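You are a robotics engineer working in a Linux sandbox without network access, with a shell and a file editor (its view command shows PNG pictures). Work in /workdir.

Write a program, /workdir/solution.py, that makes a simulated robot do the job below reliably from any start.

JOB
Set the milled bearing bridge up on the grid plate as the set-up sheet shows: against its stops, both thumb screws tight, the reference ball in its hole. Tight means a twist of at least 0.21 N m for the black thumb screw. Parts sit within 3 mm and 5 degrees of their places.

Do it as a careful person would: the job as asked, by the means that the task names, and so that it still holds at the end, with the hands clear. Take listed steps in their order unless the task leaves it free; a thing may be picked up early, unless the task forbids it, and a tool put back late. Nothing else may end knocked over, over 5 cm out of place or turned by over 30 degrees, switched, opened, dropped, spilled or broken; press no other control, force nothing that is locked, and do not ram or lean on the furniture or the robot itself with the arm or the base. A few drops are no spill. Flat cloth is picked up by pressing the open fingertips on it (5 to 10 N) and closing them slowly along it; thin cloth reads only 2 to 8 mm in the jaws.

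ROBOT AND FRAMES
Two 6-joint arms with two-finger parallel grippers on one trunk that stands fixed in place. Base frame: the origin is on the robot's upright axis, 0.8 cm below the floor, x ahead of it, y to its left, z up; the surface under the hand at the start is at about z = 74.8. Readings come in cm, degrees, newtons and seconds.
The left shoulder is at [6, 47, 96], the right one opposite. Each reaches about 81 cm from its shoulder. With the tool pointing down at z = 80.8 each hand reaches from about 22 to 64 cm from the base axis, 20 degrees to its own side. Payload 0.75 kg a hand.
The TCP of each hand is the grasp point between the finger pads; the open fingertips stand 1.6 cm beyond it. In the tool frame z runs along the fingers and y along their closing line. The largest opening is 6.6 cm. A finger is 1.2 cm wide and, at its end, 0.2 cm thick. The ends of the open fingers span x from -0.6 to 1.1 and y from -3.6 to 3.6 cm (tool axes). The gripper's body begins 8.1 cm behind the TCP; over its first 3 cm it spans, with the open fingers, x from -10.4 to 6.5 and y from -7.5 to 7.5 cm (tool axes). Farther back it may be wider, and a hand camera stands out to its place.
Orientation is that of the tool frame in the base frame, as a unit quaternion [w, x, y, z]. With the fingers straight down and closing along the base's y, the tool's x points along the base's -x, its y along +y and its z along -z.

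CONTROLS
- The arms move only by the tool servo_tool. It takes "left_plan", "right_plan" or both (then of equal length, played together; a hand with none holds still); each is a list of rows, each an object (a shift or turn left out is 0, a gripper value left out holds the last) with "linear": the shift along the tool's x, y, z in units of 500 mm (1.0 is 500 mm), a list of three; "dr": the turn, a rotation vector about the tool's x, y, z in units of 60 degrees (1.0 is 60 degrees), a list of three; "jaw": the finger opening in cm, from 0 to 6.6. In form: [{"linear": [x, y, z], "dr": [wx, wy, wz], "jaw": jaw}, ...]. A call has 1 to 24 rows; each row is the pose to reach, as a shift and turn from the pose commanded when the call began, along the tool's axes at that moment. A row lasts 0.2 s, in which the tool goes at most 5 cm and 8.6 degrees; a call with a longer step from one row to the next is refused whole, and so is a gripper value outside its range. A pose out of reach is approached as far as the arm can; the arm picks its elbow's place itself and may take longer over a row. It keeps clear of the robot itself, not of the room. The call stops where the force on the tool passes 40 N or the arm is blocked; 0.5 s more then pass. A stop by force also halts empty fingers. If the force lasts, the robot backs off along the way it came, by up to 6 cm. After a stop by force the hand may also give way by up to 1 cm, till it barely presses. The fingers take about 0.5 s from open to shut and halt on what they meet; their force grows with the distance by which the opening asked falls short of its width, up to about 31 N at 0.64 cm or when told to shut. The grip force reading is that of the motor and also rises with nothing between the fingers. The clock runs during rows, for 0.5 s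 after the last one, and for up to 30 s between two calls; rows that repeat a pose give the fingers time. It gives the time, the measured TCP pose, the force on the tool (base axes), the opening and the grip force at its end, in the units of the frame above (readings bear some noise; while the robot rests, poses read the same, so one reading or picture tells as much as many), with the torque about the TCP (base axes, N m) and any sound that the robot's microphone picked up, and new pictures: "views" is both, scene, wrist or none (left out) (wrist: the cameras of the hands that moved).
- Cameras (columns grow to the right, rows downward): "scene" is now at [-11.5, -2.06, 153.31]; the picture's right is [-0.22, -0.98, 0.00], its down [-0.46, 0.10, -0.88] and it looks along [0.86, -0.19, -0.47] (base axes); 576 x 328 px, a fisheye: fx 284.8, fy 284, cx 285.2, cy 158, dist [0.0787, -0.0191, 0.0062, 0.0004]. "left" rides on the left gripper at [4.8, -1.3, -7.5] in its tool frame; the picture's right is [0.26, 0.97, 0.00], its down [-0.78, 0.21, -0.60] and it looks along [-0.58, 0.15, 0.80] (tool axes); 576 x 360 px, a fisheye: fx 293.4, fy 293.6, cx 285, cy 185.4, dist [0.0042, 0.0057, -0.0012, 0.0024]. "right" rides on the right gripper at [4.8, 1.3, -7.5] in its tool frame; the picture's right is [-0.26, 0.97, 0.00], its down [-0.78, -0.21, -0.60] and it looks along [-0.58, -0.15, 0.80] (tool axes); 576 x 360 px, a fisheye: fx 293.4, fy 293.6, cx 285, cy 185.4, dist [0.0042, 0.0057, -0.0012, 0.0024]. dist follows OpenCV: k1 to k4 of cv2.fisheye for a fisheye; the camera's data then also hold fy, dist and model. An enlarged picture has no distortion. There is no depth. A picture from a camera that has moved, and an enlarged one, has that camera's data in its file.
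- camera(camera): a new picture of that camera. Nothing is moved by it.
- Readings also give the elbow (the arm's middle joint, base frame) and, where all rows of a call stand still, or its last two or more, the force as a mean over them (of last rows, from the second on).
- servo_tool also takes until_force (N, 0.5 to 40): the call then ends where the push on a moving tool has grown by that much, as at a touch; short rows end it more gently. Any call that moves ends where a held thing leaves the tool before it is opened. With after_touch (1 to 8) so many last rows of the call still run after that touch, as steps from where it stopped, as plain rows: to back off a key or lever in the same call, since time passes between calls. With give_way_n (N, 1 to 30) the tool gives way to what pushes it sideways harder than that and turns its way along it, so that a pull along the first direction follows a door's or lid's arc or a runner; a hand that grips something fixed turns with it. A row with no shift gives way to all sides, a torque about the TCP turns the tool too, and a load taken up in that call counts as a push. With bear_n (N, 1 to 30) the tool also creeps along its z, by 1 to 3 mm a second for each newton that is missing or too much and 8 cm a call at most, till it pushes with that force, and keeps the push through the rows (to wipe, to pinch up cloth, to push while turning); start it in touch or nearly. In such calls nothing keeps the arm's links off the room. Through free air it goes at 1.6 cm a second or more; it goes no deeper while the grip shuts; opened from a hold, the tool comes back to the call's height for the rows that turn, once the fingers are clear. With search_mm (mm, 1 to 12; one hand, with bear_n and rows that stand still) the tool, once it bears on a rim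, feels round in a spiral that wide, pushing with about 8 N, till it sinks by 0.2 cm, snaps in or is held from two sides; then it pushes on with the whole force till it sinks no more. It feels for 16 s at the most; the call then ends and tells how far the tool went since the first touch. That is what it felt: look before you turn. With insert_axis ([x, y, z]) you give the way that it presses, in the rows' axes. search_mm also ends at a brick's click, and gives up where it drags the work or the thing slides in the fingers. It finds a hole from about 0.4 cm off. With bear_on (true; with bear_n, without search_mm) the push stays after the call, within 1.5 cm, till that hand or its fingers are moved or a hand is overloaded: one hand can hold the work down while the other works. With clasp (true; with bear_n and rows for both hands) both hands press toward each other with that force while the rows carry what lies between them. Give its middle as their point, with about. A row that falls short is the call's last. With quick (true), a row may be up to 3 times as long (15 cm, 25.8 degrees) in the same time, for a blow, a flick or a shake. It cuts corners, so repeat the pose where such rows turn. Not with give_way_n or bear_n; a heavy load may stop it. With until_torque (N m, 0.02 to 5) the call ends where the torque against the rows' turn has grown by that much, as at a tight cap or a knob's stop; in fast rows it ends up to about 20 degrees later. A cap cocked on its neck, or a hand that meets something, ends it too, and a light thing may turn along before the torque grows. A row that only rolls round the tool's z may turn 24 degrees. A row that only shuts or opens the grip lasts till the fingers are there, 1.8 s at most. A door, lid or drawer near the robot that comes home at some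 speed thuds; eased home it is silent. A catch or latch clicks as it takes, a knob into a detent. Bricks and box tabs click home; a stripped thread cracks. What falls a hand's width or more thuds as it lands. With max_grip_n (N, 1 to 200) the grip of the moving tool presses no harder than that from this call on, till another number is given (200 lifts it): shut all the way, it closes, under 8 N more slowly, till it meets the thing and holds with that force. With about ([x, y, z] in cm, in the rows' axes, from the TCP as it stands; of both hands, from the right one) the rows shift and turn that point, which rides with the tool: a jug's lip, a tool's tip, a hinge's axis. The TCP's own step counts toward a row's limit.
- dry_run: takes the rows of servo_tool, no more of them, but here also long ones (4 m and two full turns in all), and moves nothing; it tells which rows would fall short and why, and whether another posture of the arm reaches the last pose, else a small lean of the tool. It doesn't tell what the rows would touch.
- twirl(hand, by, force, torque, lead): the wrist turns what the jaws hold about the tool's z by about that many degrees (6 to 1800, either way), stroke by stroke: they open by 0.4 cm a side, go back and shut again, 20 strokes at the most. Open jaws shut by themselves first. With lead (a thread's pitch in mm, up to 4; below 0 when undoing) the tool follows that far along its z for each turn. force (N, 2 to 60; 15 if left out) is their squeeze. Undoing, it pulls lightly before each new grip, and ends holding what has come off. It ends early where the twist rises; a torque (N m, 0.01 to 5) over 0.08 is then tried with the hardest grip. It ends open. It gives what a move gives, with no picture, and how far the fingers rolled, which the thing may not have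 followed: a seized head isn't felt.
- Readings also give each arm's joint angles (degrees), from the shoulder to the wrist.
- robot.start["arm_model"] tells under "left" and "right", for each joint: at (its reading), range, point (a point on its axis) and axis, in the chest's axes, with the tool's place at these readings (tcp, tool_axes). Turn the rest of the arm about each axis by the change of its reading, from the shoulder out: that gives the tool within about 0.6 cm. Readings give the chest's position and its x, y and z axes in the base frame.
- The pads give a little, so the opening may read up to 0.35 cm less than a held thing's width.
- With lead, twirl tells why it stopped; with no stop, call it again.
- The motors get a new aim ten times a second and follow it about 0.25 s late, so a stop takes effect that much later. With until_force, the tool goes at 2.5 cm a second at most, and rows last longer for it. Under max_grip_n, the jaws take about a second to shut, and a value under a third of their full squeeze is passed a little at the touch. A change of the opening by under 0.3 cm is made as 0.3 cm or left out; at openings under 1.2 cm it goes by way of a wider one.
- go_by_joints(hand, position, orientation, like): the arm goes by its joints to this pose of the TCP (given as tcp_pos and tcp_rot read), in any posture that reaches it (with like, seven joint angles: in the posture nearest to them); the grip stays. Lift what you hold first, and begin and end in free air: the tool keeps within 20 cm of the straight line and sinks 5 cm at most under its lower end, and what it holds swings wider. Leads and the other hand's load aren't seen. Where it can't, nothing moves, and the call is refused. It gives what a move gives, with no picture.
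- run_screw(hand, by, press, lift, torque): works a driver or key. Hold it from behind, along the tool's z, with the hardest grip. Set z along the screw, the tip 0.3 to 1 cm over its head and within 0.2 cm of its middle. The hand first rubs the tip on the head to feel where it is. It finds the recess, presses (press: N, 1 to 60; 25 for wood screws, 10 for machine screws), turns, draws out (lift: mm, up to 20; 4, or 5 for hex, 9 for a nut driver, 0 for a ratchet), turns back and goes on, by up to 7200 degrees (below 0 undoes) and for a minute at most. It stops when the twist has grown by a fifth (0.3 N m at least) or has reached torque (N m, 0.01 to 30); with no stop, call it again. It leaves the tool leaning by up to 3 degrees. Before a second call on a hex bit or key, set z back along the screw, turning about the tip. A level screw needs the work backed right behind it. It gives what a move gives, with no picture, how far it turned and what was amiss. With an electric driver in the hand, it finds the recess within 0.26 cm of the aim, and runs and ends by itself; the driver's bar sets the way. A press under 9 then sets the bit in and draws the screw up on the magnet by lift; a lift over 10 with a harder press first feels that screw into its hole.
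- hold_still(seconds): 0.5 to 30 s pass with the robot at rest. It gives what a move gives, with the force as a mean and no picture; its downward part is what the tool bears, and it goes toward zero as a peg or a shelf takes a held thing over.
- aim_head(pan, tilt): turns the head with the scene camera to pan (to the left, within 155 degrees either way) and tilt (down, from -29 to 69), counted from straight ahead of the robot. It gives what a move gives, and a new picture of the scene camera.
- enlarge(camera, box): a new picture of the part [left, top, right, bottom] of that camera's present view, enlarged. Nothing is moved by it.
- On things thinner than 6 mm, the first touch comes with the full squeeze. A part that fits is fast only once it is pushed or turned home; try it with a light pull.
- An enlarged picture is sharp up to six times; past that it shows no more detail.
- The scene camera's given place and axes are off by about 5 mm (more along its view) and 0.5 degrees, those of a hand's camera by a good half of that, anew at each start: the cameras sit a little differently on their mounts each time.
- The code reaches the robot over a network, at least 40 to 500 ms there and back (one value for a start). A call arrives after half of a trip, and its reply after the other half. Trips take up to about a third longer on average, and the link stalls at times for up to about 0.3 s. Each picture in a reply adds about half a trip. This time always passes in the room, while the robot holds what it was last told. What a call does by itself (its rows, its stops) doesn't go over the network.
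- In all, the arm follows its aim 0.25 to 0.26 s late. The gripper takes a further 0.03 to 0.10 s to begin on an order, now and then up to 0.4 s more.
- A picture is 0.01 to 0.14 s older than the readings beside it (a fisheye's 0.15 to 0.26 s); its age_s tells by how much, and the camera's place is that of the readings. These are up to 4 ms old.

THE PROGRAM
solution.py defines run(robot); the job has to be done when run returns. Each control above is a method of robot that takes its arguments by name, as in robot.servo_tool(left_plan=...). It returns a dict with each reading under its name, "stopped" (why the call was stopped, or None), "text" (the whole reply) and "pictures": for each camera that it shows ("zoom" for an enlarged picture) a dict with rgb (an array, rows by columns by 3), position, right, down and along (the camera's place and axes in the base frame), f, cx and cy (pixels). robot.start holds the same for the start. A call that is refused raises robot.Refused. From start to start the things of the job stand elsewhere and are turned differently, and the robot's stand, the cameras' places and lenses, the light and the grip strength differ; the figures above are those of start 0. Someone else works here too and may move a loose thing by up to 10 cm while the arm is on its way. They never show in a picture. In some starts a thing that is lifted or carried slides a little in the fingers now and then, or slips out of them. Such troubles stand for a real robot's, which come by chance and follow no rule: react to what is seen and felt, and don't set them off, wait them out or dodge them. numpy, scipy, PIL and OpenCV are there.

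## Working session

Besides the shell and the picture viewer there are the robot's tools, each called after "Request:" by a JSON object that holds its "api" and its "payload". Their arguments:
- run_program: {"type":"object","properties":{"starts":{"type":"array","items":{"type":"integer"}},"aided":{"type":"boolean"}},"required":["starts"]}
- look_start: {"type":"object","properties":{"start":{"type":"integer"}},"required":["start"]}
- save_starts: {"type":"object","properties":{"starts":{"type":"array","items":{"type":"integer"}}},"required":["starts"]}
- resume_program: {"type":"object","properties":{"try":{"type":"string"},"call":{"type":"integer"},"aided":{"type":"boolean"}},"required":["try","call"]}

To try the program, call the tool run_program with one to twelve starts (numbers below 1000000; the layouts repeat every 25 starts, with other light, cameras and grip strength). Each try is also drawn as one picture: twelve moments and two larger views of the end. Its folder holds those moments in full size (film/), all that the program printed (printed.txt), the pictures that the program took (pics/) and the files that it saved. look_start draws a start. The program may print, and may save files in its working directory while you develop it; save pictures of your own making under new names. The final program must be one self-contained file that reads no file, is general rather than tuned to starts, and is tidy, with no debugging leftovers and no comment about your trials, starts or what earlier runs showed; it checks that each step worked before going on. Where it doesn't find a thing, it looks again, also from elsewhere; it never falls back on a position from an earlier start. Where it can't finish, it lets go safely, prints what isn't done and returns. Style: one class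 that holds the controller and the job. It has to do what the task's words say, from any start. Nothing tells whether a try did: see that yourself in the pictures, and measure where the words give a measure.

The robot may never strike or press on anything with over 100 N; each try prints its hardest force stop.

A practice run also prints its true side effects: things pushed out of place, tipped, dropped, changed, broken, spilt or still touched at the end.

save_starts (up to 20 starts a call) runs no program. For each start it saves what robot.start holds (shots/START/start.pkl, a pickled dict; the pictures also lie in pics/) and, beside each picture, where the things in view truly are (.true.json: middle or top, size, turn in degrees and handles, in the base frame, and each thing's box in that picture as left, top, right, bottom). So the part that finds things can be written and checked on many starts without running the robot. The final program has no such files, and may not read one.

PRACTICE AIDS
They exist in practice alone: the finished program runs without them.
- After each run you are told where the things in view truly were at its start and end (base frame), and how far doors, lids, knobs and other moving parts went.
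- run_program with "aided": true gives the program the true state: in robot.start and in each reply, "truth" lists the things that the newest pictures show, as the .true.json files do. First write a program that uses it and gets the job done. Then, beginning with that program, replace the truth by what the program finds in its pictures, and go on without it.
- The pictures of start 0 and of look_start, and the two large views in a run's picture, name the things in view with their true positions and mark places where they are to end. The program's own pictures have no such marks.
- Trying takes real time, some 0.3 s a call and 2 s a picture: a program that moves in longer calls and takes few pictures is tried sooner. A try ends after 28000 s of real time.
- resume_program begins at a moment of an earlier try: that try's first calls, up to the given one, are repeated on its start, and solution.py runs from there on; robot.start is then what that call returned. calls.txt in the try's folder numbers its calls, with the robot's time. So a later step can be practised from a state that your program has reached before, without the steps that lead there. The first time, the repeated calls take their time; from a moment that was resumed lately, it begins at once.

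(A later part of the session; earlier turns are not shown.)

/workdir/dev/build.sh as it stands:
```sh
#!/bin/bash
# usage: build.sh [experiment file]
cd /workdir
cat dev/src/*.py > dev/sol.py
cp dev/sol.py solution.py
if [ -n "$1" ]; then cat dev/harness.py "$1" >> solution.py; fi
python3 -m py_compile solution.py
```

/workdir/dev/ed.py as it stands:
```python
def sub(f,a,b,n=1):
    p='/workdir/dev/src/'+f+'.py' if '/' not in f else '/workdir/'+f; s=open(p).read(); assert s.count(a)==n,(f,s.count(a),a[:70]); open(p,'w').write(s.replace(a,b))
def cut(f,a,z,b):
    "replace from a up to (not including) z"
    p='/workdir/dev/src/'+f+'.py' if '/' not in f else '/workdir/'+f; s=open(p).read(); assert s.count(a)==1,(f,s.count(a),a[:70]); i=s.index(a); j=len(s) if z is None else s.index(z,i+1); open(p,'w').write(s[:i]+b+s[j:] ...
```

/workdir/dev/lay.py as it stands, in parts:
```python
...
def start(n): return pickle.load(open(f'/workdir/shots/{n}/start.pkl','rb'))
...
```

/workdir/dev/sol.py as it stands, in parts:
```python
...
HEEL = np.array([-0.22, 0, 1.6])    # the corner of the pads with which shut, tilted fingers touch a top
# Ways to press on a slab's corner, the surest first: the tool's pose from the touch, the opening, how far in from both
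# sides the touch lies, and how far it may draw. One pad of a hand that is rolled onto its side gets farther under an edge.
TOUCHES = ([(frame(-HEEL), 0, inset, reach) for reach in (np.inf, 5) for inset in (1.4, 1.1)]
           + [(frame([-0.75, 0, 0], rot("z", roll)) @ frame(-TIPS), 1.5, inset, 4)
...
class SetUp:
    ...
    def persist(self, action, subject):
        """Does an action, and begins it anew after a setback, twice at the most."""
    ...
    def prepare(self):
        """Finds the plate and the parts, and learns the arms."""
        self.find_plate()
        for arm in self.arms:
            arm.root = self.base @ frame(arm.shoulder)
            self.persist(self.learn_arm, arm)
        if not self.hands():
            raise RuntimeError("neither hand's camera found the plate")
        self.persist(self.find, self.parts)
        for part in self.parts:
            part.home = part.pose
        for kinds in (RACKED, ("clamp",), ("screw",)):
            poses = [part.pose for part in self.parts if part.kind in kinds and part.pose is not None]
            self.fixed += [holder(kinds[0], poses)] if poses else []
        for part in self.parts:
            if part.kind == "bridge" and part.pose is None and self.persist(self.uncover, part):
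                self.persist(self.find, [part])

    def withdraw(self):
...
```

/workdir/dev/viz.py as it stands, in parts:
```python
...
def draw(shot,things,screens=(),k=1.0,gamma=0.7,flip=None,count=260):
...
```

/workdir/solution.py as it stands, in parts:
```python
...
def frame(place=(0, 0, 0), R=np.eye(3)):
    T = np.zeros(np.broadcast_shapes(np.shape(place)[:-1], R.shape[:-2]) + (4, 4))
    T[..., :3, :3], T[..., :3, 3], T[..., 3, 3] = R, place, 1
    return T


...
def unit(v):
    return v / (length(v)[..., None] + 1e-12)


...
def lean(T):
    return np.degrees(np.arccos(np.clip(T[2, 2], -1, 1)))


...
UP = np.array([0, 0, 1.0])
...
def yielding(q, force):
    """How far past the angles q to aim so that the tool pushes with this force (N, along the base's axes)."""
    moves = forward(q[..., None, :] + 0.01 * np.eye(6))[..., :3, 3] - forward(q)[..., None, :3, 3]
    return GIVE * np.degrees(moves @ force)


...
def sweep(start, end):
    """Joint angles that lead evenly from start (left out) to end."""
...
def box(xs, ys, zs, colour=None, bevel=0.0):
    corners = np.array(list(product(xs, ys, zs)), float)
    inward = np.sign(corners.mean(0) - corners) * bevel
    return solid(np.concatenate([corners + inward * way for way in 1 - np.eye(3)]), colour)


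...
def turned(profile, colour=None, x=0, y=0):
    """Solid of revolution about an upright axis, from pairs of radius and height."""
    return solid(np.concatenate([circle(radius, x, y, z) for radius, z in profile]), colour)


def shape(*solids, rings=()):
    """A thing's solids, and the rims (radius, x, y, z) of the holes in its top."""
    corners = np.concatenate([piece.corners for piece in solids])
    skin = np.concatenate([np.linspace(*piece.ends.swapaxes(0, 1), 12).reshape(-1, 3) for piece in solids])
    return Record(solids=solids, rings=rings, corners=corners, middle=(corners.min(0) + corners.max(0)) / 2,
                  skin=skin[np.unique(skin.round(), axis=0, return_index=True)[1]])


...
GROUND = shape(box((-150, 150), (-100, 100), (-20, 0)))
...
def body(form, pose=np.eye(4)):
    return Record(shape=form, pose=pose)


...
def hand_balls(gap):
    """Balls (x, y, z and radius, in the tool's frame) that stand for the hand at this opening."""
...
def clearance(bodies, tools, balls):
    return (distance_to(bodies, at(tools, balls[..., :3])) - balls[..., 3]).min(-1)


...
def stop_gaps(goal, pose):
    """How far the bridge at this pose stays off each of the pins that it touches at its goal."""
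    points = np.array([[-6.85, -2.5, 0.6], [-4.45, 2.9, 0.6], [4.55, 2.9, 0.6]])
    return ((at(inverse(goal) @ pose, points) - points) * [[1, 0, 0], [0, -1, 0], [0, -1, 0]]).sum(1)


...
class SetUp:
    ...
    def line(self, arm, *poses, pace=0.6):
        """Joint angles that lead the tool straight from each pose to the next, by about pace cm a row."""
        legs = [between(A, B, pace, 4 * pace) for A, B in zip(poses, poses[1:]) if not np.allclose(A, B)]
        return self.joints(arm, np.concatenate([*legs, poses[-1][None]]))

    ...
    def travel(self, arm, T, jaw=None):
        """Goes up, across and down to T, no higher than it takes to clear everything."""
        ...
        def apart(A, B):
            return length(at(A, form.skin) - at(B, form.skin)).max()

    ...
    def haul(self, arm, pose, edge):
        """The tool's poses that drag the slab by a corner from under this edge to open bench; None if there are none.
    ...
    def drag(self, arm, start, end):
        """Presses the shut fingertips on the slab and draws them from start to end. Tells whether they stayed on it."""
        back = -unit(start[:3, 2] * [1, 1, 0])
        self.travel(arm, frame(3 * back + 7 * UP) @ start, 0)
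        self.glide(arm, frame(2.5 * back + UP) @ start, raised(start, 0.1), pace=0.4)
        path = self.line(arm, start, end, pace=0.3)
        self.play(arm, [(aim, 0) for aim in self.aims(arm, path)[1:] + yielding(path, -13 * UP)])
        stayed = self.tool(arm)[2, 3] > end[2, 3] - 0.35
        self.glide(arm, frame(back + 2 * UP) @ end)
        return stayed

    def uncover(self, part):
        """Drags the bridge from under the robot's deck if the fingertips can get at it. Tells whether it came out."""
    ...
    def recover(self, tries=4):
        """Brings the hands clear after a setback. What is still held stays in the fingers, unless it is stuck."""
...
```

Request:
{"api": "run_program", "payload": {"starts": [30,333,599,502], "aided": true}}

```text
start 30: the program ran to its end; ended at 239 s after 85 calls; force stops 0; side effects: none; picture: runs/061_start30/film.png
truly, at the start (base frame, cm): blue support middle [57.2, -13.2, 76.3], turned -125.0 degrees; red stop pin middle [54.8, -16.6, 77.2], turned -125.0 degrees; blue support middle [52.4, -20.0, 76.3], turned -125.0 degrees; red stop pin middle [61.2, -15.9, 77.2], turned -125.0 degrees; red stop pin middle [56.3, -22.8, 77.2], turned -125.0 degrees; reference ball middle [53.9, -26.2, 78.2], turned -125.0 degrees; yellow clamp middle [27.0, -62.1, 77.3], turned -125.0 degrees; black thumb screw middle [20.4, -71.4, 78.1], turned -125.0 degrees; black thumb screw middle [24.8, -74.5, 78.1], turned -125.0 degrees; leaflet middle [42.6, -81.5, 87.3], turned -128.0 degrees
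truly, at the end (base frame, cm): blue support middle [57.2, -13.2, 76.3], turned -125.0 degrees; red stop pin middle [54.8, -16.6, 77.2], turned -125.0 degrees; blue support middle [52.4, -20.0, 76.3], turned -125.0 degrees; red stop pin middle [61.2, -15.9, 77.2], turned -125.0 degrees; blue support middle [58.7, -19.4, 76.3], turned -125.0 degrees; red stop pin middle [56.3, -22.8, 77.2], turned -125.0 degrees; reference ball middle [53.9, -26.2, 78.2], turned -125.0 degrees; milled bearing bridge middle [25.5, -38.0, 75.6], turned -114.0 degrees; yellow clamp middle [27.0, -62.1, 77.3], turned -125.0 degrees; yellow clamp middle [31.4, -65.3, 77.3], turned -125.0 degrees; black thumb screw middle [20.4, -71.4, 78.1], turned -125.0 degrees; black thumb screw middle [24.8, -74.5, 78.1], turned -125.0 degrees

start 333: the program ran to its end; ended at 271 s after 90 calls; force stops 1, the hardest at 40 N; side effects: none; picture: runs/061_start333/film.png
truly, at the start (base frame, cm): blue support middle [56.9, -13.2, 76.3], turned -127.0 degrees; red stop pin middle [54.4, -16.6, 77.2], turned -127.0 degrees; blue support middle [51.9, -19.9, 76.3], turned -127.0 degrees; red stop pin middle [60.8, -16.1, 77.2], turned -127.0 degrees; reference ball middle [53.1, -26.1, 78.2], turned -127.0 degrees; milled bearing bridge middle [17.2, -53.4, 75.6], turned -133.0 degrees; yellow clamp middle [25.0, -61.1, 77.4], turned -127.0 degrees; yellow clamp middle [29.3, -64.4, 77.4], turned -127.0 degrees; black thumb screw middle [18.2, -70.2, 78.2], turned -127.0 degrees; black thumb screw middle [22.5, -73.4, 78.2], turned -127.0 degrees; leaflet middle [39.2, -76.4, 87.3], turned -125.0 degrees
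truly, at the end (base frame, cm): reference ball middle [53.1, -26.1, 78.2], turned -127.0 degrees; milled bearing bridge middle [21.9, -43.3, 75.6], turned -117.0 degrees; yellow clamp middle [25.0, -61.1, 77.4], turned -127.0 degrees; yellow clamp middle [29.3, -64.4, 77.4], turned -127.0 degrees; black thumb screw middle [22.5, -73.4, 78.2], turned -127.0 degrees; leaflet middle [39.2, -76.4, 87.3], turned -125.0 degrees

start 599: the program ran to its end; ended at 220 s after 80 calls; force stops 0; side effects: none; picture: runs/061_start599/film.png
truly, at the start (base frame, cm): blue support middle [56.7, -12.4, 76.3], turned -126.0 degrees; red stop pin middle [54.2, -15.7, 77.2], turned -126.0 degrees; reference ball middle [53.0, -25.3, 78.2], turned -126.0 degrees; yellow clamp middle [25.5, -60.8, 77.4], turned -126.0 degrees; yellow clamp middle [29.8, -64.0, 77.4], turned -126.0 degrees; black thumb screw middle [18.7, -69.9, 78.2], turned -126.0 degrees; black thumb screw middle [23.1, -73.1, 78.2], turned -126.0 degrees; leaflet middle [45.5, -76.6, 87.3], turned -139.0 degrees
truly, at the end (base frame, cm): blue support middle [56.7, -12.4, 76.3], turned -126.0 degrees; red stop pin middle [54.2, -15.7, 77.2], turned -126.0 degrees; blue support middle [51.7, -19.1, 76.3], turned -126.0 degrees; red stop pin middle [60.5, -15.2, 77.2], turned -126.0 degrees; blue support middle [58.0, -18.6, 76.3], turned -126.0 degrees; red stop pin middle [55.5, -22.0, 77.2], turned -126.0 degrees; reference ball middle [53.0, -25.3, 78.2], turned -126.0 degrees; milled bearing bridge middle [25.3, -36.3, 75.6], turned -117.0 degrees; yellow clamp middle [25.5, -60.8, 77.4], turned -126.0 degrees; yellow clamp middle [29.8, -64.0, 77.4], turned -126.0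 degrees; black thumb screw middle [23.1, -73.1, 78.2], turned -126.0 degrees; set-up sheet middle [68.5, -35.2, 87.3], turned -122.0 degrees

start 502: the program ran to its end; ended at 322 s after 103 calls; force stops 0; side effects: none; picture: runs/061_start502/film.png
truly, at the start (base frame, cm): blue support middle [55.6, -14.3, 76.3], turned -127.0 degrees; red stop pin middle [53.1, -17.6, 77.3], turned -127.0 degrees; reference ball middle [51.8, -27.2, 78.3], turned -127.0 degrees; yellow clamp middle [23.6, -62.2, 77.4], turned -127.0 degrees; yellow clamp middle [27.9, -65.5, 77.4], turned -127.0 degrees; black thumb screw middle [16.8, -71.2, 78.2], turned -127.0 degrees; black thumb screw middle [21.0, -74.5, 78.2], turned -127.0 degrees; leaflet middle [42.9, -76.0, 87.3], turned -126.0 degrees
truly, at the end (base frame, cm): reference ball middle [51.8, -27.2, 78.3], turned -127.0 degrees; milled bearing bridge middle [7.1, -66.4, 75.7], turned -97.0 degrees; yellow clamp middle [23.6, -62.2, 77.4], turned -127.0 degrees; yellow clamp middle [27.9, -65.5, 77.4], turned -127.0 degrees; black thumb screw middle [16.8, -71.2, 78.2], turned -127.0 degrees; leaflet middle [42.9, -76.0, 87.3], turned -126.0 degrees
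```

```bash
cd /workdir && cp dev/final_057.py solution.py && for s in 30 333 599 502; do echo == $s; grep -v -E "^   fit|found.*(support|pin|ball|clamp|screw)|^\{" runs/061_start$s/trace.txt | cut -c1-150 | head -20; done
```

```text
== 30
#57 PEEK 7s (array([ 25.47, -16.45, 173.34]), np.float64(1.4)) [([12.1, -54.0, 75.6], -132.0)]
  DRAG [ 18.17 -50.66  75.38] [ 18.17 -50.66] [ 20.48 -47.4 ] gap 1.5 tilt 32 [ -7.  20. 144.  -9.  49.  85.] inset [0.8 0.8 0. ]
  #61 on [ 0.54  0.53 -0.37] gap 1.51 F [-2.  4.  0.]
  #63 end [ 0.2  -0.03 -0.18] gap 1.59 F [ 7. -5.  7.]
[([14.3, -52.7, 75.6], -119.0)]
#68 PEEK 7s (array([  23.24,  -15.33, -174.66]), np.float64(2.8)) [([14.3, -52.7, 75.6], -119.0)]
  DRAG [ 18.79 -48.62  75.39] [ 18.79 -48.62] [ 30.36 -32.31] gap 0 tilt 38 [ -4.  23. 140.  -3.  56.  -2.] inset [ 1.4  1.4 -0. ]
  #71 on [ 1.17  1.14 -0.27] gap 0.0 F [1. 0. 1.]
  #75 end [ 0.72  0.23 -0.17] gap 0.0 F [ 7. -0. 16.]
[([25.5, -38.0, 75.6], -114.0)]
  #81 found scene bridge 9s [  4.8 -14.7  -2.2  -0.5   0.2  11.7]
plate [  40.6   -42.61   75.97   -0.     -0.   -125.3 ] [0, 5]
CHECKPOINT p call 85 t 239.2
== 333
   !!#53 servo_tool None ["right hand out of reach, approached as far as the arm can: row 11 (row 11: the arm would meet the robot's body; short by 0.
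#58 PEEK 7s (array([ 22.22, -10.75, 174.63]), np.float64(6.6)) [([17.2, -53.4, 75.6], -133.0)]
  DRAG [ 22.52 -50.4   75.  ] [ 19.84 -49.06] [ 30.58 -34.61] gap 0 tilt 36 [  9.  23. 139. -20.  53.  -9.] inset [ 1.4  1.4 -0. ]
  #61 on [ 1.21  1.26 -0.18] gap 0.0 F [-7.  7. -3.]
   !!#64 servo_tool stopped in row 24 (right hand): the force on the tool passed its limit []
#64 TROUBLE RuntimeError: the right arm was stopped: stopped in row 24 (right hand): the force on the tool passed its limit at 40 N (the readings are 
  #65 jaws 6.6 [-0.4  -1.34  0.05] gap 6.41 F [ -3. -12.   5.]
#69 PEEK 7s (array([  27.21,  -12.17, -165.37]), np.float64(1.0)) [([21.7, -45.1, 75.6], -116.0)]
  DRAG [ 18.38 -51.57  75.  ] [ 18.38 -51.57] [ 20.17 -48.  ] gap 1.5 tilt 28 [-11.  18. 146.  -8.  45.  86.] inset [0.4 0.4 0. ]
   !!#72 servo_tool None ["right hand out of reach, approached as far as the arm can: row 23 (row 23: the arm would meet the robot's body; short by 0.
   !!#74 servo_tool None ["right hand out of reach, approached as far as the arm can: row 1 (row 1: the arm would meet the robot's body; short by 1.1 
  #75 on [-0.3  -1.1  -0.89] gap 1.45 F [-0. -1.  7.]
   !!#77 servo_tool None ["right hand out of reach, approached as far as the arm can: row 1 (row 1: the arm would meet the robot's body; short by 1.3 
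  #78 end [2.88 1.96 0.92] gap 1.39 F [-2.  2.  7.]
[([21.7, -45.1, 75.6], -116.0)]
#83 PEEK 7s (array([  25.76,  -13.28, -161.37]), np.float64(0.6)) [([21.9, -43.3, 75.6], -117.0)]
#85 PEEK 7s (array([  12.82,  -22.06, -137.37]), np.float64(-0.0)) [([21.9, -43.3, 75.6], -117.0)]
#88 PEEK 7s None [([21.9, -43.3, 75.6], -117.0)]
#90 PEEK 7s None [([21.9, -43.3, 75.6], -117.0)]
plate [  38.83  -40.63   75.74   -0.     -0.   -126.76] [0, 5]
== 599
  #47 found right bridge 2s [57.   1.6 -2.1  0.   0.   0.9]
   !!#56 servo_tool None ["right hand out of reach, approached as far as the arm can: row 20 (row 20: the arm would meet the robot's body; short by 0.
   !!#58 servo_tool None ["right hand out of reach, approached as far as the arm can: row 1 (row 1: the arm would meet the robot's body; short by 1.4 
#63 PEEK 6s (array([ 21.93, -15.33, 178.32]), np.float64(2.2)) [([13.9, -50.1, 75.6], -127.0)]
  DRAG [ 18.13 -46.34  75.23] [ 18.13 -46.34] [ 29.98 -30.23] gap 0 tilt 38 [  2.  23. 141.  -2.  53.   6.] inset [ 1.4  1.4 -0. ]
  #66 on [ 1.31  1.28 -0.17] gap 0.0 F [ 0. -1.  2.]
  #70 end [ 0.92  0.17 -0.03] gap 0.0 F [10. -1. 23.]
[([25.3, -36.3, 75.6], -117.0)]
  #76 found scene bridge 10s [  4.1 -14.4  -1.9  -0.8  -0.1   9.2] [  4.1 -14.3  -2.1  -0.2  -2.6   7.4]
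plate [  40.05  -41.98   75.92   -0.     -0.   -126.26] [0, 5]
CHECKPOINT p call 80 t 220.1
== 502
   !!#53 servo_tool None ["right hand out of reach, approached as far as the arm can: row 12 (row 12: the arm would meet the robot's body; short by 0.
#58 PEEK 7s None [([8.2, -55.9, 75.7], -94.0)]
#60 PEEK 6s None [([8.2, -55.9, 75.7], -94.0)]
#63 PEEK 7s (array([  28.19,  -15.6 , -146.83]), np.float64(2.6)) [([8.2, -55.9, 75.7], -94.0)]
  DRAG [ 10.88 -62.03  75.32] [ 10.88 -62.03] [  9.38 -73.93] gap 0 tilt 42 [-100.   26.  139.   25.   59.   10.] inset [1.1 1.1 0. ]
  #66 on [ 0.92  1.16 -0.21] gap 0.0 F [-1. -0.  0.]
  #69 end [-0.67 -0.58 -0.24] gap 0.0 F [-7. -5. 21.]
[([7.1, -66.4, 75.7], -97.0)]
  #75 found scene bridge 10s [   9.8    8.7    4.4    1.5  -34.8 -176.4]
  #83 found scene bridge 3s [  -5.8   -9.3    2.3   -2.8  -13.4 -177.9] [  -6.2   -7.8    0.2   -3.   -15.9 -177.5] [-4.9 -8.   1.9 35.9  0.4  0.2]
  #101 found right bridge 10s [ 37.1 -10.2  -2.1   0.6  -0.7  30.8]
plate [  37.99  -42.6    76.83   -0.     -0.   -127.2 ] [0, 5]
CHECKPOINT p call 103 t 321.6
```

```bash
cd /workdir/dev && python3 - <<'E'
from ed import *
sub('70_job','''        back = -unit(start[:3, 2] * [1, 1, 0])
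        self.travel(arm, frame(3 * back + 7 * UP) @ start, haul.gap)''','''        back, arm.wide = -unit(start[:3, 2] * [1, 1, 0]), haul.gap
        self.travel(arm, frame(3 * back + 7 * UP) @ start, haul.gap)''')
sub('70_job','yielding(path, -13 * UP)','yielding(path, -10 * UP)')
sub('70_job','''            if part.kind == "bridge" and part.pose is None and self.persist(self.uncover, part):
                self.persist(self.find, [part])
''','''            if part.kind == "bridge" and part.pose is None:
                try:
                    self.uncover(part)
                except RuntimeError:
                    self.recover()
                self.persist(self.find, [part])
''')
sub('45_grips','''# Ways to press on a slab's corner, the surest first: the tool's pose from the touch, the opening, how far in from both
# sides the touch lies, and how far it may draw. One pad of a hand that is rolled onto its side gets farther under an edge.
''','''# Ways to press on a slab's corner, the surest first: the tool's pose from the touch, the opening, how far in from
# both sides the touch lies, and how far it may draw. One pad of a hand rolled on its side gets farther under an edge.
''')
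E
cd /workdir && bash dev/build.sh && awk 'length>125' solution.py | wc -l; python3 -m pyflakes solution.py 2>&1 | head; wc -l solution.py
```

```text
3
python3.13: No module named pyflakes
1696 solution.py
```

Request:
{"api": "run_program", "payload": {"starts": [333,30,574]}}

```text
start 333: the program ran to its end; ended at 1062 s after 494 calls; force stops 0; side effects: none; picture: runs/062_start333/film.png
truly, at the start (base frame, cm): blue support middle [56.9, -13.2, 76.3], turned -127.0 degrees; red stop pin middle [54.4, -16.6, 77.2], turned -127.0 degrees; blue support middle [51.9, -19.9, 76.3], turned -127.0 degrees; red stop pin middle [60.8, -16.1, 77.2], turned -127.0 degrees; reference ball middle [53.1, -26.1, 78.2], turned -127.0 degrees; milled bearing bridge middle [17.2, -53.4, 75.6], turned -133.0 degrees; yellow clamp middle [25.0, -61.1, 77.4], turned -127.0 degrees; yellow clamp middle [29.3, -64.4, 77.4], turned -127.0 degrees; black thumb screw middle [18.2, -70.2, 78.2], turned -127.0 degrees; black thumb screw middle [22.5, -73.4, 78.2], turned -127.0 degrees; leaflet middle [39.2, -76.4, 87.3], turned -125.0 degrees
truly, at the end (base frame, cm): blue support middle [37.7, -39.1, 76.5], turned -88.0 degrees; red stop pin middle [44.3, -40.4, 77.5], turned -105.0 degrees; red stop pin middle [41.3, -34.4, 77.5], turned -95.0 degrees; red stop pin middle [38.8, -47.6, 77.5], turned -150.0 degrees; reference ball middle [37.5, -54.2, 78.4], turned -157.0 degrees; milled bearing bridge middle [38.8, -41.8, 79.6], turned -128.0 degrees; yellow clamp middle [34.2, -48.7, 77.5], turned 53.0 degrees; yellow clamp middle [44.2, -35.7, 77.5], turned -126.0 degrees; black thumb screw middle [34.6, -48.1, 78.9], turned -95.0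 degrees; black thumb screw middle [43.7, -36.2, 78.9], turned -92.0 degrees; leaflet middle [39.2, -76.4, 87.3], turned -125.0 degrees
The bridge is set up as the sheet shows.

start 30: the program ran to its end; ended at 1231 s after 570 calls; force stops 0; side effects: none; picture: runs/062_start30/film.png
truly, at the start (base frame, cm): blue support middle [57.2, -13.2, 76.3], turned -125.0 degrees; red stop pin middle [54.8, -16.6, 77.2], turned -125.0 degrees; blue support middle [52.4, -20.0, 76.3], turned -125.0 degrees; red stop pin middle [61.2, -15.9, 77.2], turned -125.0 degrees; red stop pin middle [56.3, -22.8, 77.2], turned -125.0 degrees; reference ball middle [53.9, -26.2, 78.2], turned -125.0 degrees; yellow clamp middle [27.0, -62.1, 77.3], turned -125.0 degrees; black thumb screw middle [20.4, -71.4, 78.1], turned -125.0 degrees; black thumb screw middle [24.8, -74.5, 78.1], turned -125.0 degrees; leaflet middle [42.6, -81.5, 87.3], turned -128.0 degrees
truly, at the end (base frame, cm): blue support middle [38.9, -39.7, 76.4], turned 153.0 degrees; red stop pin middle [45.6, -40.8, 77.5], turned 169.0 degrees; red stop pin middle [42.3, -34.8, 77.4], turned 174.0 degrees; red stop pin middle [40.4, -48.2, 77.5], turned -156.0 degrees; reference ball middle [39.3, -54.7, 78.4], turned -168.0 degrees; milled bearing bridge middle [40.2, -42.5, 79.6], turned -126.0 degrees; yellow clamp middle [35.6, -49.3, 77.5], turned 56.0 degrees; yellow clamp middle [45.1, -36.0, 77.5], turned -127.0 degrees; black thumb screw middle [36.1, -48.8, 78.9], turned -104.0 degrees; black thumb screw middle [44.8, -36.6, 78.9], turned -104.0 degrees; leaflet middle [42.6, -81.5, 87.3], turned -128.0 degrees
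The bridge is set up as the sheet shows.

start 574: the program ran to its end; ended at 1116 s after 477 calls; force stops 0; side effects: none; picture: runs/062_start574/film.png
truly, at the start (base frame, cm): red stop pin middle [54.2, -15.7, 77.3], turned -126.0 degrees; reference ball middle [53.0, -25.3, 78.3], turned -126.0 degrees; yellow clamp middle [25.5, -60.8, 77.4], turned -126.0 degrees; yellow clamp middle [29.8, -64.0, 77.4], turned -126.0 degrees; black thumb screw middle [18.7, -69.9, 78.2], turned -126.0 degrees; black thumb screw middle [23.1, -73.1, 78.2], turned -126.0 degrees; leaflet middle [45.5, -76.6, 87.3], turned -139.0 degrees
truly, at the end (base frame, cm): blue support middle [37.8, -38.5, 76.5], turned -86.0 degrees; red stop pin middle [44.4, -39.7, 77.5], turned -105.0 degrees; red stop pin middle [41.4, -33.7, 77.5], turned -85.0 degrees; red stop pin middle [39.1, -47.0, 77.5], turned -153.0 degrees; reference ball middle [37.9, -53.6, 78.5], turned -168.0 degrees; milled bearing bridge middle [38.9, -41.3, 79.6], turned -127.0 degrees; yellow clamp middle [34.4, -48.2, 77.6], turned 54.0 degrees; yellow clamp middle [44.2, -35.0, 77.6], turned -127.0 degrees; black thumb screw middle [34.8, -47.6, 79.0], turned -95.0 degrees; black thumb screw middle [43.8, -35.5, 79.0], turned -83.0 degrees; leaflet middle [45.5, -76.6, 87.3], turned -139.0 degrees
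The bridge is set up as the sheet shows.
```

```bash
cd /workdir && awk 'length>122 {print FILENAME": "length": "$0}' dev/src/*.py; cat dev/src/30_vision.py | grep -n -E '"""|#' | head -30
```

```text
dev/src/20_shapes.py: 123:     "bridge": shape(box((-6.83, 6.83), (-2.87, 2.87), (0, 1.2)), turned([(2.15, 1.2), (2.15, 3.15), (2.07, 3.23)], x=2.07),
dev/src/40_fit.py: 123:     telling = cv2.erode(masks[colour].astype(np.uint8), np.ones((3, 3))) if colour else (apart.min(0) < 1).astype(np.uint8)
dev/src/40_fit.py: 124:             line = trace(body(form, frame(centre - middle) @ stance), shot, [body(GROUND, frame([0, 0, ground]))], 90, -999)
dev/src/40_fit.py: 127:         J = np.concatenate([np.c_[(line.slopes * line.normals).sum(2).T, 0.006 * line.scale * line.outward] for line in lines])
dev/src/50_control.py: 127:         self.drive(arm, np.vstack([self.line(arm, here, A, pace=1.2), sweep(start, end), self.line(arm, B, T, pace=1.2)]), jaw)
dev/src/60_see.py: 125:                     self.fences.append(body(shape(box((-40, 18.5), (-61.5, 61.5), (76, 85))), self.base))  # the robot's deck
dev/src/60_see.py: 123:         twins = [other for other in self.parts if other.kind == part.kind and other.pose is not None and other is not part]
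dev/src/60_see.py: 123:                 fits.append(fit_body(thing, [shot], doubt, [body(GROUND, frame([0, 0, ground])), *known], pivot_of(thing)))
dev/src/60_see.py: 123:         """Frames on the bench under the edge of the robot's deck, x outward, where it juts over the work near this arm."""
dev/src/70_job.py: 124:             choices += [(cost[first:first + count].max() + grip.cost + 25 / count, arm, grip, headings[first:first + count])
dev/src/70_job.py: 126:         cost, *choice = min(choices, key=lambda entry: entry[0] + abs(entry[3].mean() - bearing(-entry[1].root[:3, 3])) / 500)
dev/src/70_job.py: 123:                             clearance(deck, aims, hand_balls(gap)) - 0.1, clearance(deck, tools, hand_balls(gap))], (0, 2))
dev/src/70_job.py: 125:             return np.abs(stop_gaps(part.goal, part.pose) + 0.03).max() < slack and abs(off[2, 3]) < 0.25 and lean(off) < 2.5
2:# ---------------------------------------------------------------- pictures
5:    """A picture with its lens; `given` is the camera's pose in the base frame as the robot tells it."""
37:    """Where the rays through these pixels meet the level plane at that height."""
52:    """Poses, in the frame of the picture's pose, of dark patches of the plate's size, the likeliest first."""
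75:    """Middles and areas of the small patches that are much darker than all round them."""
88:    """For a camera at this pose: the point that each hole's dark part centres on, and its area in pixels."""
102:    """Refines a camera pose on the plate's holes. Gives the pose, how sure it is, and the holes matched."""
122:    """Matches the grid from many guesses round the picture's rough pose and gives the best match.
125:    """
```

```bash
cd /workdir && cp solution.py /tmp/before.py && cd dev && python3 - <<'E'
from ed import *
sub('20_shapes','(0, 1.2)), turned([(2.15, 1.2)','(0, 1.2)),\n                    turned([(2.15, 1.2)')
sub('40_fit','''    telling = cv2.erode(masks[colour].astype(np.uint8), np.ones((3, 3))) if colour else (apart.min(0) < 1).astype(np.uint8)''',
'''    telling = (cv2.erode(masks[colour].astype(np.uint8), np.ones((3, 3))) if colour
               else (apart.min(0) < 1).astype(np.uint8))''')
sub('40_fit','@ stance), shot, [body(GROUND','@ stance), shot,\n                         [body(GROUND')
sub('40_fit','* line.outward] for line in lines])','* line.outward]\n                            for line in lines])')
sub('50_control','sweep(start, end), self.line(arm, B, T','sweep(start, end),\n                                   self.line(arm, B, T')
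sub('60_see','''                    self.fences.append(body(shape(box((-40, 18.5), (-61.5, 61.5), (76, 85))), self.base))  # the robot's deck''',
'''                    # The hands keep off the robot's deck.
                    self.fences.append(body(shape(box((-40, 18.5), (-61.5, 61.5), (76, 85))), self.base))''')
sub('60_see','twins = [other for other in self.parts if other.kind','twins = [other for other in self.parts\n                 if other.kind')
sub('60_see',"""Frames on the bench under the edge of the robot's deck, x outward, where it juts over the work near this arm.""","""Frames on the bench under the edge of the robot's deck, x outward, where it juts over this arm's work.""")
sub('70_job','25 / count, arm, grip, headings[first','25 / count,\n                         arm, grip, headings[first')
sub('70_job','min(choices, key=lambda entry: entry[0] + abs(','min(choices,\n                            key=lambda entry: entry[0] + abs(')
sub('70_job','hand_balls(gap)) - 0.1, clearance(deck, tools','hand_balls(gap)) - 0.1,\n                            clearance(deck, tools')
sub('70_job','''return np.abs(stop_gaps(part.goal, part.pose) + 0.03).max() < slack and abs(off[2, 3]) < 0.25 and lean(off) < 2.5''',
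'''return (np.abs(stop_gaps(part.goal, part.pose) + 0.03).max() < slack
                    and abs(off[2, 3]) < 0.25 and lean(off) < 2.5)''')
E
cd /workdir && bash dev/build.sh && python3 - <<'E'
import ast,difflib
a,b=(ast.unparse(ast.parse(open(f).read())).split('\n') for f in ('/tmp/before.py','/workdir/solution.py'))
print('\n'.join(l for l in difflib.unified_diff(a,b,n=0,lineterm='')))
E
cp solution.py dev/final_063.py
```

```text
--- 
+++ 
@@ -1003 +1003 @@
-        """Frames on the bench under the edge of the robot's deck, x outward, where it juts over the work near this arm."""
+        """Frames on the bench under the edge of the robot's deck, x outward, where it juts over this arm's work."""
```

Request:
{"api": "run_program", "payload": {"starts": [236,237,238,239,240,241,242,243,244,245]}}

```text
start 236: the program ran to its end; ended at 71 s after 43 calls; force stops 0; side effects: none; picture: runs/063_start236/film.png
truly, at the start (base frame, cm): blue support middle [47.5, -49.0, 76.6], turned -134.0 degrees; red stop pin middle [44.6, -52.0, 77.6], turned -134.0 degrees; red stop pin middle [51.0, -52.3, 77.6], turned -134.0 degrees; reference ball middle [42.2, -61.3, 78.6], turned -134.0 degrees; milled bearing bridge middle [1.4, -73.3, 76.0], turned -158.0 degrees; yellow clamp middle [10.0, -92.6, 77.7], turned -134.0 degrees; yellow clamp middle [13.8, -96.4, 77.7], turned -134.0 degrees
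truly, at the end (base frame, cm): blue support middle [47.5, -49.0, 76.6], turned -134.0 degrees; red stop pin middle [44.6, -52.0, 77.6], turned -134.0 degrees; blue support middle [41.7, -55.0, 76.6], turned -134.0 degrees; red stop pin middle [51.0, -52.3, 77.6], turned -134.0 degrees; blue support middle [48.0, -55.3, 76.6], turned -134.0 degrees; red stop pin middle [45.1, -58.3, 77.6], turned -134.0 degrees; reference ball middle [42.2, -61.3, 78.6], turned -134.0 degrees; milled bearing bridge middle [1.4, -73.3, 76.0], turned -158.0 degrees; yellow clamp middle [10.0, -92.6, 77.7], turned -134.0 degrees; yellow clamp middle [13.8, -96.4, 77.7], turned -134.0 degrees
Stopped: the grid plate was not found.
Not done: the support at C3.
Not done: the support at F3.
Not done: the support at D2.
Not done: the pin at C4.
Not done: the pin at F4.
Not done: the pin at B2.
Not done: the bridge at the stops.
Not done: the clamp at A3.
Not done: the clamp at H3.
Not done: the screw at B3.
Not done: the screw at G3.
Not done: the ball at H5.

start 237: the program ran to its end; ended at 915 s after 448 calls; force stops 0; side effects: none; picture: runs/063_start237/film.png
truly, at the start (base frame, cm): blue support middle [67.8, -25.8, 76.4], turned -126.0 degrees; red stop pin middle [65.3, -29.2, 77.4], turned -126.0 degrees; blue support middle [62.8, -32.6, 76.4], turned -126.0 degrees; red stop pin middle [71.6, -28.6, 77.4], turned -126.0 degrees; blue support middle [69.2, -32.0, 76.4], turned -126.0 degrees; red stop pin middle [66.7, -35.4, 77.4], turned -126.0 degrees; reference ball middle [64.2, -38.8, 78.4], turned -126.0 degrees; milled bearing bridge middle [30.3, -69.5, 75.8], turned -123.0 degrees; yellow clamp middle [37.0, -74.4, 77.5], turned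 -126.0 degrees; yellow clamp middle [41.4, -77.6, 77.5], turned -126.0 degrees; black thumb screw middle [30.4, -83.6, 78.3], turned -126.0 degrees; black thumb screw middle [34.8, -86.8, 78.3], turned -126.0 degrees
truly, at the end (base frame, cm): red stop pin middle [55.8, -53.2, 77.6], turned -147.0 degrees; red stop pin middle [52.6, -47.3, 77.6], turned -169.0 degrees; blue support middle [49.1, -52.1, 76.6], turned -123.0 degrees; red stop pin middle [50.5, -60.5, 77.6], turned -168.0 degrees; reference ball middle [49.4, -67.1, 78.6], turned -155.0 degrees; milled bearing bridge middle [50.3, -54.8, 79.8], turned -126.0 degrees; yellow clamp middle [45.8, -61.8, 77.7], turned 54.0 degrees; yellow clamp middle [55.5, -48.4, 77.7], turned -127.0 degrees; black thumb screw middle [46.3, -61.2, 79.1], turned -129.0 degrees; black thumb screw middle [55.1, -49.0, 79.1], turned -114.0 degrees
The bridge is set up as the sheet shows.

start 238: the program ran to its end; ended at 1740 s after 399 calls; force stops 0; side effects: none; picture: runs/063_start238/film.png
truly, at the start (base frame, cm): blue support middle [57.1, -12.9, 76.7], turned -128.0 degrees; red stop pin middle [54.6, -16.2, 77.7], turned -128.0 degrees; reference ball middle [53.2, -25.8, 78.7], turned -128.0 degrees; yellow clamp middle [24.7, -60.5, 77.8], turned -128.0 degrees; yellow clamp middle [28.9, -63.8, 77.8], turned -128.0 degrees; black thumb screw middle [17.7, -69.4, 78.6], turned -128.0 degrees; black thumb screw middle [22.0, -72.7, 78.6], turned -128.0 degrees; leaflet middle [46.4, -80.4, 87.7], turned -121.0 degrees
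truly, at the end (base frame, cm): blue support middle [36.3, -45.2, 76.9], turned -89.0 degrees; red stop pin middle [38.6, -47.0, 77.9], turned -159.0 degrees; blue support middle [41.8, -38.1, 76.9], turned -153.0 degrees; red stop pin middle [41.3, -33.9, 77.9], turned -83.0 degrees; blue support middle [37.6, -38.6, 76.9], turned -78.0 degrees; red stop pin middle [44.1, -39.9, 77.9], turned -144.0 degrees; reference ball middle [53.2, -25.8, 78.7], turned -128.0 degrees; yellow clamp middle [24.7, -60.5, 77.8], turned -128.0 degrees; yellow clamp middle [28.9, -63.8, 77.8], turned -128.0 degrees; black thumb screw middle [17.7, -69.4, 78.6], turned -128.0 degrees; black thumb screw middle [22.0, -72.7, 78.6], turned -128.0 degrees; leaflet middle [46.4, -80.4, 87.7], turned -121.0 degrees
Stopped: no bridge was found that a hand can bring to its place.
Not done: the bridge at the stops.
Not done: the clamp at A3.
Not done: the clamp at H3.
Not done: the screw at B3.
Not done: the screw at G3.
Not done: the ball at H5.

start 239: the program ran to its end; ended at 1538 s after 709 calls; force stops 0; side effects: none; picture: runs/063_start239/film.png
truly, at the start (base frame, cm): blue support middle [50.9, 30.2, 75.6], turned -83.0 degrees; red stop pin middle [51.4, 26.1, 76.5], turned -83.0 degrees; red stop pin middle [55.6, 30.8, 76.5], turned -83.0 degrees; blue support middle [56.1, 26.6, 75.6], turned -83.0 degrees; red stop pin middle [56.6, 22.5, 76.5], turned -83.0 degrees; reference ball middle [57.1, 18.3, 77.5], turned -83.0 degrees; milled bearing bridge middle [41.2, -30.7, 74.9], turned -91.0 degrees; yellow clamp middle [61.3, -26.4, 76.7], turned -83.0 degrees; yellow clamp middle [66.6, -25.8, 76.7], turned -83.0 degrees; black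 thumb screw middle [62.6, -37.7, 77.5], turned -83.0 degrees; black thumb screw middle [68.0, -37.0, 77.5], turned -83.0 degrees; set-up sheet middle [74.4, 23.5, 86.6], turned -69.0 degrees
truly, at the end (base frame, cm): blue support middle [55.0, -1.8, 75.8], turned -55.0 degrees; red stop pin middle [54.3, 4.3, 76.8], turned -127.0 degrees; red stop pin middle [60.8, 1.9, 76.8], turned -61.0 degrees; reference ball middle [65.4, -12.7, 77.7], turned -114.0 degrees; milled bearing bridge middle [57.9, -2.7, 78.9], turned -83.0 degrees; yellow clamp middle [59.1, -11.1, 76.9], turned 99.0 degrees; yellow clamp middle [57.2, 5.2, 76.9], turned -85.0 degrees; black thumb screw middle [59.1, -10.4, 78.3], turned -117.0 degrees; black thumb screw middle [57.3, 4.5, 78.3], turned -102.0 degrees
The bridge is set up as the sheet shows.

start 240: the program ran to its end; ended at 1375 s after 595 calls; force stops 0; side effects: none; picture: runs/063_start240/film.png
truly, at the start (base frame, cm): red stop pin middle [57.9, 6.3, 76.2], turned -103.0 degrees; red stop pin middle [63.5, 9.3, 76.2], turned -103.0 degrees; reference ball middle [60.7, -3.0, 77.3], turned -103.0 degrees; milled bearing bridge middle [33.7, -34.0, 74.6], turned -129.0 degrees; yellow clamp middle [49.7, -46.5, 76.4], turned -103.0 degrees; yellow clamp middle [55.0, -47.7, 76.4], turned -103.0 degrees; black thumb screw middle [47.2, -57.5, 77.2], turned -103.0 degrees; black thumb screw middle [52.5, -58.7, 77.2], turned -103.0 degrees
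truly, at the end (base frame, cm): blue support middle [53.7, -27.7, 75.5], turned 165.0 degrees; red stop pin middle [58.7, -19.6, 76.5], turned -155.0 degrees; blue support middle [55.7, -18.9, 75.5], turned -170.0 degrees; red stop pin middle [56.6, -28.4, 76.5], turned -104.0 degrees; blue support middle [52.1, -21.2, 75.5], turned 163.0 degrees; red stop pin middle [53.4, -15.4, 76.5], turned -147.0 degrees; reference ball middle [58.2, -34.9, 77.5], turned -163.0 degrees; milled bearing bridge middle [54.2, -23.2, 78.6], turned -103.0 degrees; yellow clamp middle [52.9, -31.4, 76.6], turned 77.0 degrees; yellow clamp middle [56.4, -15.3, 76.6], turned -104.0 degrees; black thumb screw middle [53.0, -30.6, 78.0], turned -88.0 degrees; black thumb screw middle [56.3, -16.0, 78.0], turned -79.0 degrees
The bridge is set up as the sheet shows.

start 241: the program ran to its end; ended at 1550 s after 722 calls; force stops 0; side effects: none; picture: runs/063_start241/film.png
truly, at the start (base frame, cm): blue support middle [46.8, 31.7, 75.9], turned -79.0 degrees; red stop pin middle [47.6, 27.6, 76.8], turned -79.0 degrees; blue support middle [48.4, 23.5, 75.9], turned -79.0 degrees; red stop pin middle [51.5, 32.7, 76.8], turned -79.0 degrees; blue support middle [52.3, 28.5, 75.9], turned -79.0 degrees; red stop pin middle [53.1, 24.4, 76.8], turned -79.0 degrees; reference ball middle [54.0, 20.3, 77.8], turned -79.0 degrees; milled bearing bridge middle [48.5, -29.1, 75.2], turned -65.0 degrees; yellow clamp middle [61.7, -23.9, 76.9], turned -79.0 degrees; yellow clamp middle [67.0, -22.8, 76.9], turned -79.0 degrees; black thumb screw middle [63.9, -35.0, 77.7], turned -79.0 degrees; black thumb screw middle [69.2, -34.0, 77.7], turned -79.0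 degrees; set-up sheet middle [78.8, 31.6, 86.9], turned -89.0 degrees
truly, at the end (base frame, cm): blue support middle [53.5, 0.1, 76.1], turned -139.0 degrees; red stop pin middle [52.3, 6.0, 77.0], turned -124.0 degrees; red stop pin middle [58.9, 4.2, 77.0], turned -57.0 degrees; reference ball middle [64.7, -9.9, 78.0], turned -100.0 degrees; milled bearing bridge middle [56.3, -0.9, 79.2], turned -78.0 degrees; yellow clamp middle [55.2, 7.3, 77.1], turned -78.0 degrees; yellow clamp middle [58.4, -8.8, 77.1], turned 102.0 degrees; black thumb screw middle [58.2, -8.1, 78.5], turned -91.0 degrees; black thumb screw middle [55.3, 6.6, 78.5], turned -77.0 degrees
The bridge is set up as the sheet shows.

start 242: the program ran to its end; ended at 1452 s after 631 calls; force stops 0; side effects: none; picture: runs/063_start242/film.png
truly, at the start (base frame, cm): blue support middle [51.5, 29.1, 76.6], turned -85.0 degrees; red stop pin middle [51.9, 24.9, 77.5], turned -85.0 degrees; blue support middle [52.2, 20.7, 76.6], turned -85.0 degrees; red stop pin middle [56.3, 29.5, 77.5], turned -85.0 degrees; blue support middle [56.6, 25.3, 76.6], turned -85.0 degrees; red stop pin middle [57.0, 21.1, 77.5], turned -85.0 degrees; reference ball middle [57.4, 16.9, 78.5], turned -85.0 degrees; milled bearing bridge middle [38.0, -22.5, 75.9], turned -74.0 degrees; yellow clamp middle [60.0, -27.9, 77.6], turned -85.0 degrees; yellow clamp middle [65.4, -27.4, 77.6], turned -85.0 degrees; black thumb screw middle [61.0, -39.2, 78.4], turned -85.0 degrees; set-up sheet middle [78.0, 20.4, 87.6], turned -90.0 degrees
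truly, at the end (base frame, cm): blue support middle [54.6, -3.1, 76.8], turned -63.0 degrees; red stop pin middle [54.1, 3.0, 77.8], turned -142.0 degrees; reference ball middle [64.6, -14.3, 78.7], turned -96.0 degrees; milled bearing bridge middle [57.3, -4.2, 79.9], turned -85.0 degrees; yellow clamp middle [57.1, 3.9, 77.8], turned -83.0 degrees; yellow clamp middle [58.4, -12.5, 77.8], turned 96.0 degrees; black thumb screw middle [58.4, -11.8, 79.2], turned -92.0 degrees; black thumb screw middle [57.1, 3.2, 79.2], turned -107.0 degrees
The bridge is set up as the sheet shows.

start 243: the program ran to its end; ended at 1413 s after 591 calls; force stops 0; side effects: none; picture: runs/063_start243/film.png
truly, at the start (base frame, cm): blue support middle [51.7, 30.0, 76.2], turned -82.0 degrees; red stop pin middle [52.3, 25.9, 77.2], turned -82.0 degrees; blue support middle [52.8, 21.7, 76.2], turned -82.0 degrees; red stop pin middle [56.4, 30.7, 77.2], turned -82.0 degrees; blue support middle [57.0, 26.5, 76.2], turned -82.0 degrees; red stop pin middle [57.6, 22.3, 77.2], turned -82.0 degrees; reference ball middle [58.1, 18.2, 78.2], turned -82.0 degrees; milled bearing bridge middle [49.4, -27.0, 75.6], turned -39.0 degrees; yellow clamp middle [63.0, -26.4, 77.3], turned -82.0 degrees; yellow clamp middle [68.3, -25.7, 77.3], turned -82.0 degrees; black thumb screw middle [64.5, -37.7, 78.1], turned -82.0 degrees
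truly, at the end (base frame, cm): blue support middle [56.4, -1.9, 76.4], turned -50.0 degrees; red stop pin middle [55.6, 4.1, 77.4], turned -60.0 degrees; red stop pin middle [62.0, 1.8, 77.4], turned -61.0 degrees; reference ball middle [66.9, -12.6, 78.4], turned -112.0 degrees; milled bearing bridge middle [59.0, -3.0, 79.5], turned -83.0 degrees; yellow clamp middle [58.5, 5.1, 77.5], turned -83.0 degrees; yellow clamp middle [60.6, -11.2, 77.5], turned 99.0 degrees; black thumb screw middle [60.6, -10.5, 78.9], turned -103.0 degrees; black thumb screw middle [58.6, 4.4, 78.9], turned -128.0 degrees
The bridge is set up as the sheet shows.

start 244: the program ran to its end; ended at 1321 s after 596 calls; force stops 0; side effects: none; picture: runs/063_start244/film.png
truly, at the start (base frame, cm): blue support middle [50.7, 27.5, 75.4], turned -85.0 degrees; red stop pin middle [51.0, 23.3, 76.4], turned -85.0 degrees; blue support middle [51.4, 19.2, 75.4], turned -85.0 degrees; red stop pin middle [55.4, 27.9, 76.4], turned -85.0 degrees; blue support middle [55.8, 23.7, 75.4], turned -85.0 degrees; red stop pin middle [56.1, 19.5, 76.4], turned -85.0 degrees; reference ball middle [56.5, 15.4, 77.4], turned -85.0 degrees; milled bearing bridge middle [49.4, -38.1, 74.8], turned -60.0 degrees; yellow clamp middle [59.1, -29.4, 76.5], turned -85.0 degrees; yellow clamp middle [64.5, -29.0, 76.5], turned -85.0 degrees; black thumb screw middle [60.0, -40.7, 77.3], turned -85.0 degrees; black thumb screw middle [65.4, -40.3, 77.3], turned -85.0 degrees
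truly, at the end (base frame, cm): blue support middle [53.7, -4.6, 75.6], turned -145.0 degrees; red stop pin middle [53.2, 1.4, 76.7], turned -141.0 degrees; reference ball middle [63.7, -15.8, 77.6], turned -97.0 degrees; milled bearing bridge middle [56.4, -5.9, 78.8], turned -86.0 degrees; yellow clamp middle [56.2, 2.3, 76.7], turned -85.0 degrees; yellow clamp middle [57.4, -14.1, 76.7], turned 97.0 degrees; black thumb screw middle [57.5, -13.4, 78.1], turned -89.0 degrees; black thumb screw middle [56.2, 1.6, 78.1], turned -122.0 degrees
The bridge is set up as the sheet shows.

start 245: the program ran to its end; ended at 1425 s after 622 calls; force stops 0; side effects: none; picture: runs/063_start245/film.png
truly, at the start (base frame, cm): blue support middle [54.2, 23.1, 76.0], turned -92.0 degrees; red stop pin middle [54.1, 18.9, 76.9], turned -92.0 degrees; blue support middle [53.9, 14.7, 76.0], turned -92.0 degrees; red stop pin middle [59.0, 23.0, 76.9], turned -92.0 degrees; blue support middle [58.9, 18.8, 76.0], turned -92.0 degrees; red stop pin middle [58.7, 14.6, 76.9], turned -92.0 degrees; reference ball middle [58.6, 10.4, 77.9], turned -92.0 degrees; milled bearing bridge middle [36.0, -28.9, 75.3], turned -75.0 degrees; yellow clamp middle [56.0, -34.4, 77.0], turned -92.0 degrees; yellow clamp middle [61.4, -34.6, 77.0], turned -92.0 degrees; black thumb screw middle [55.6, -45.8, 77.8], turned -92.0 degrees; black thumb screw middle [61.0, -46.0, 77.8], turned -92.0 degrees
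truly, at the end (base frame, cm): blue support middle [53.5, -9.2, 76.1], turned -67.0 degrees; red stop pin middle [53.7, -3.1, 77.2], turned -67.0 degrees; reference ball middle [62.1, -21.5, 78.1], turned -153.0 degrees; milled bearing bridge middle [56.1, -10.6, 79.3], turned -92.0 degrees; yellow clamp middle [56.1, -19.0, 77.2], turned 90.0 degrees; yellow clamp middle [56.8, -2.6, 77.2], turned -91.0 degrees; black thumb screw middle [56.2, -18.3, 78.6], turned -101.0 degrees; black thumb screw middle [56.7, -3.3, 78.6], turned -67.0 degrees
The bridge is set up as the sheet shows.
```

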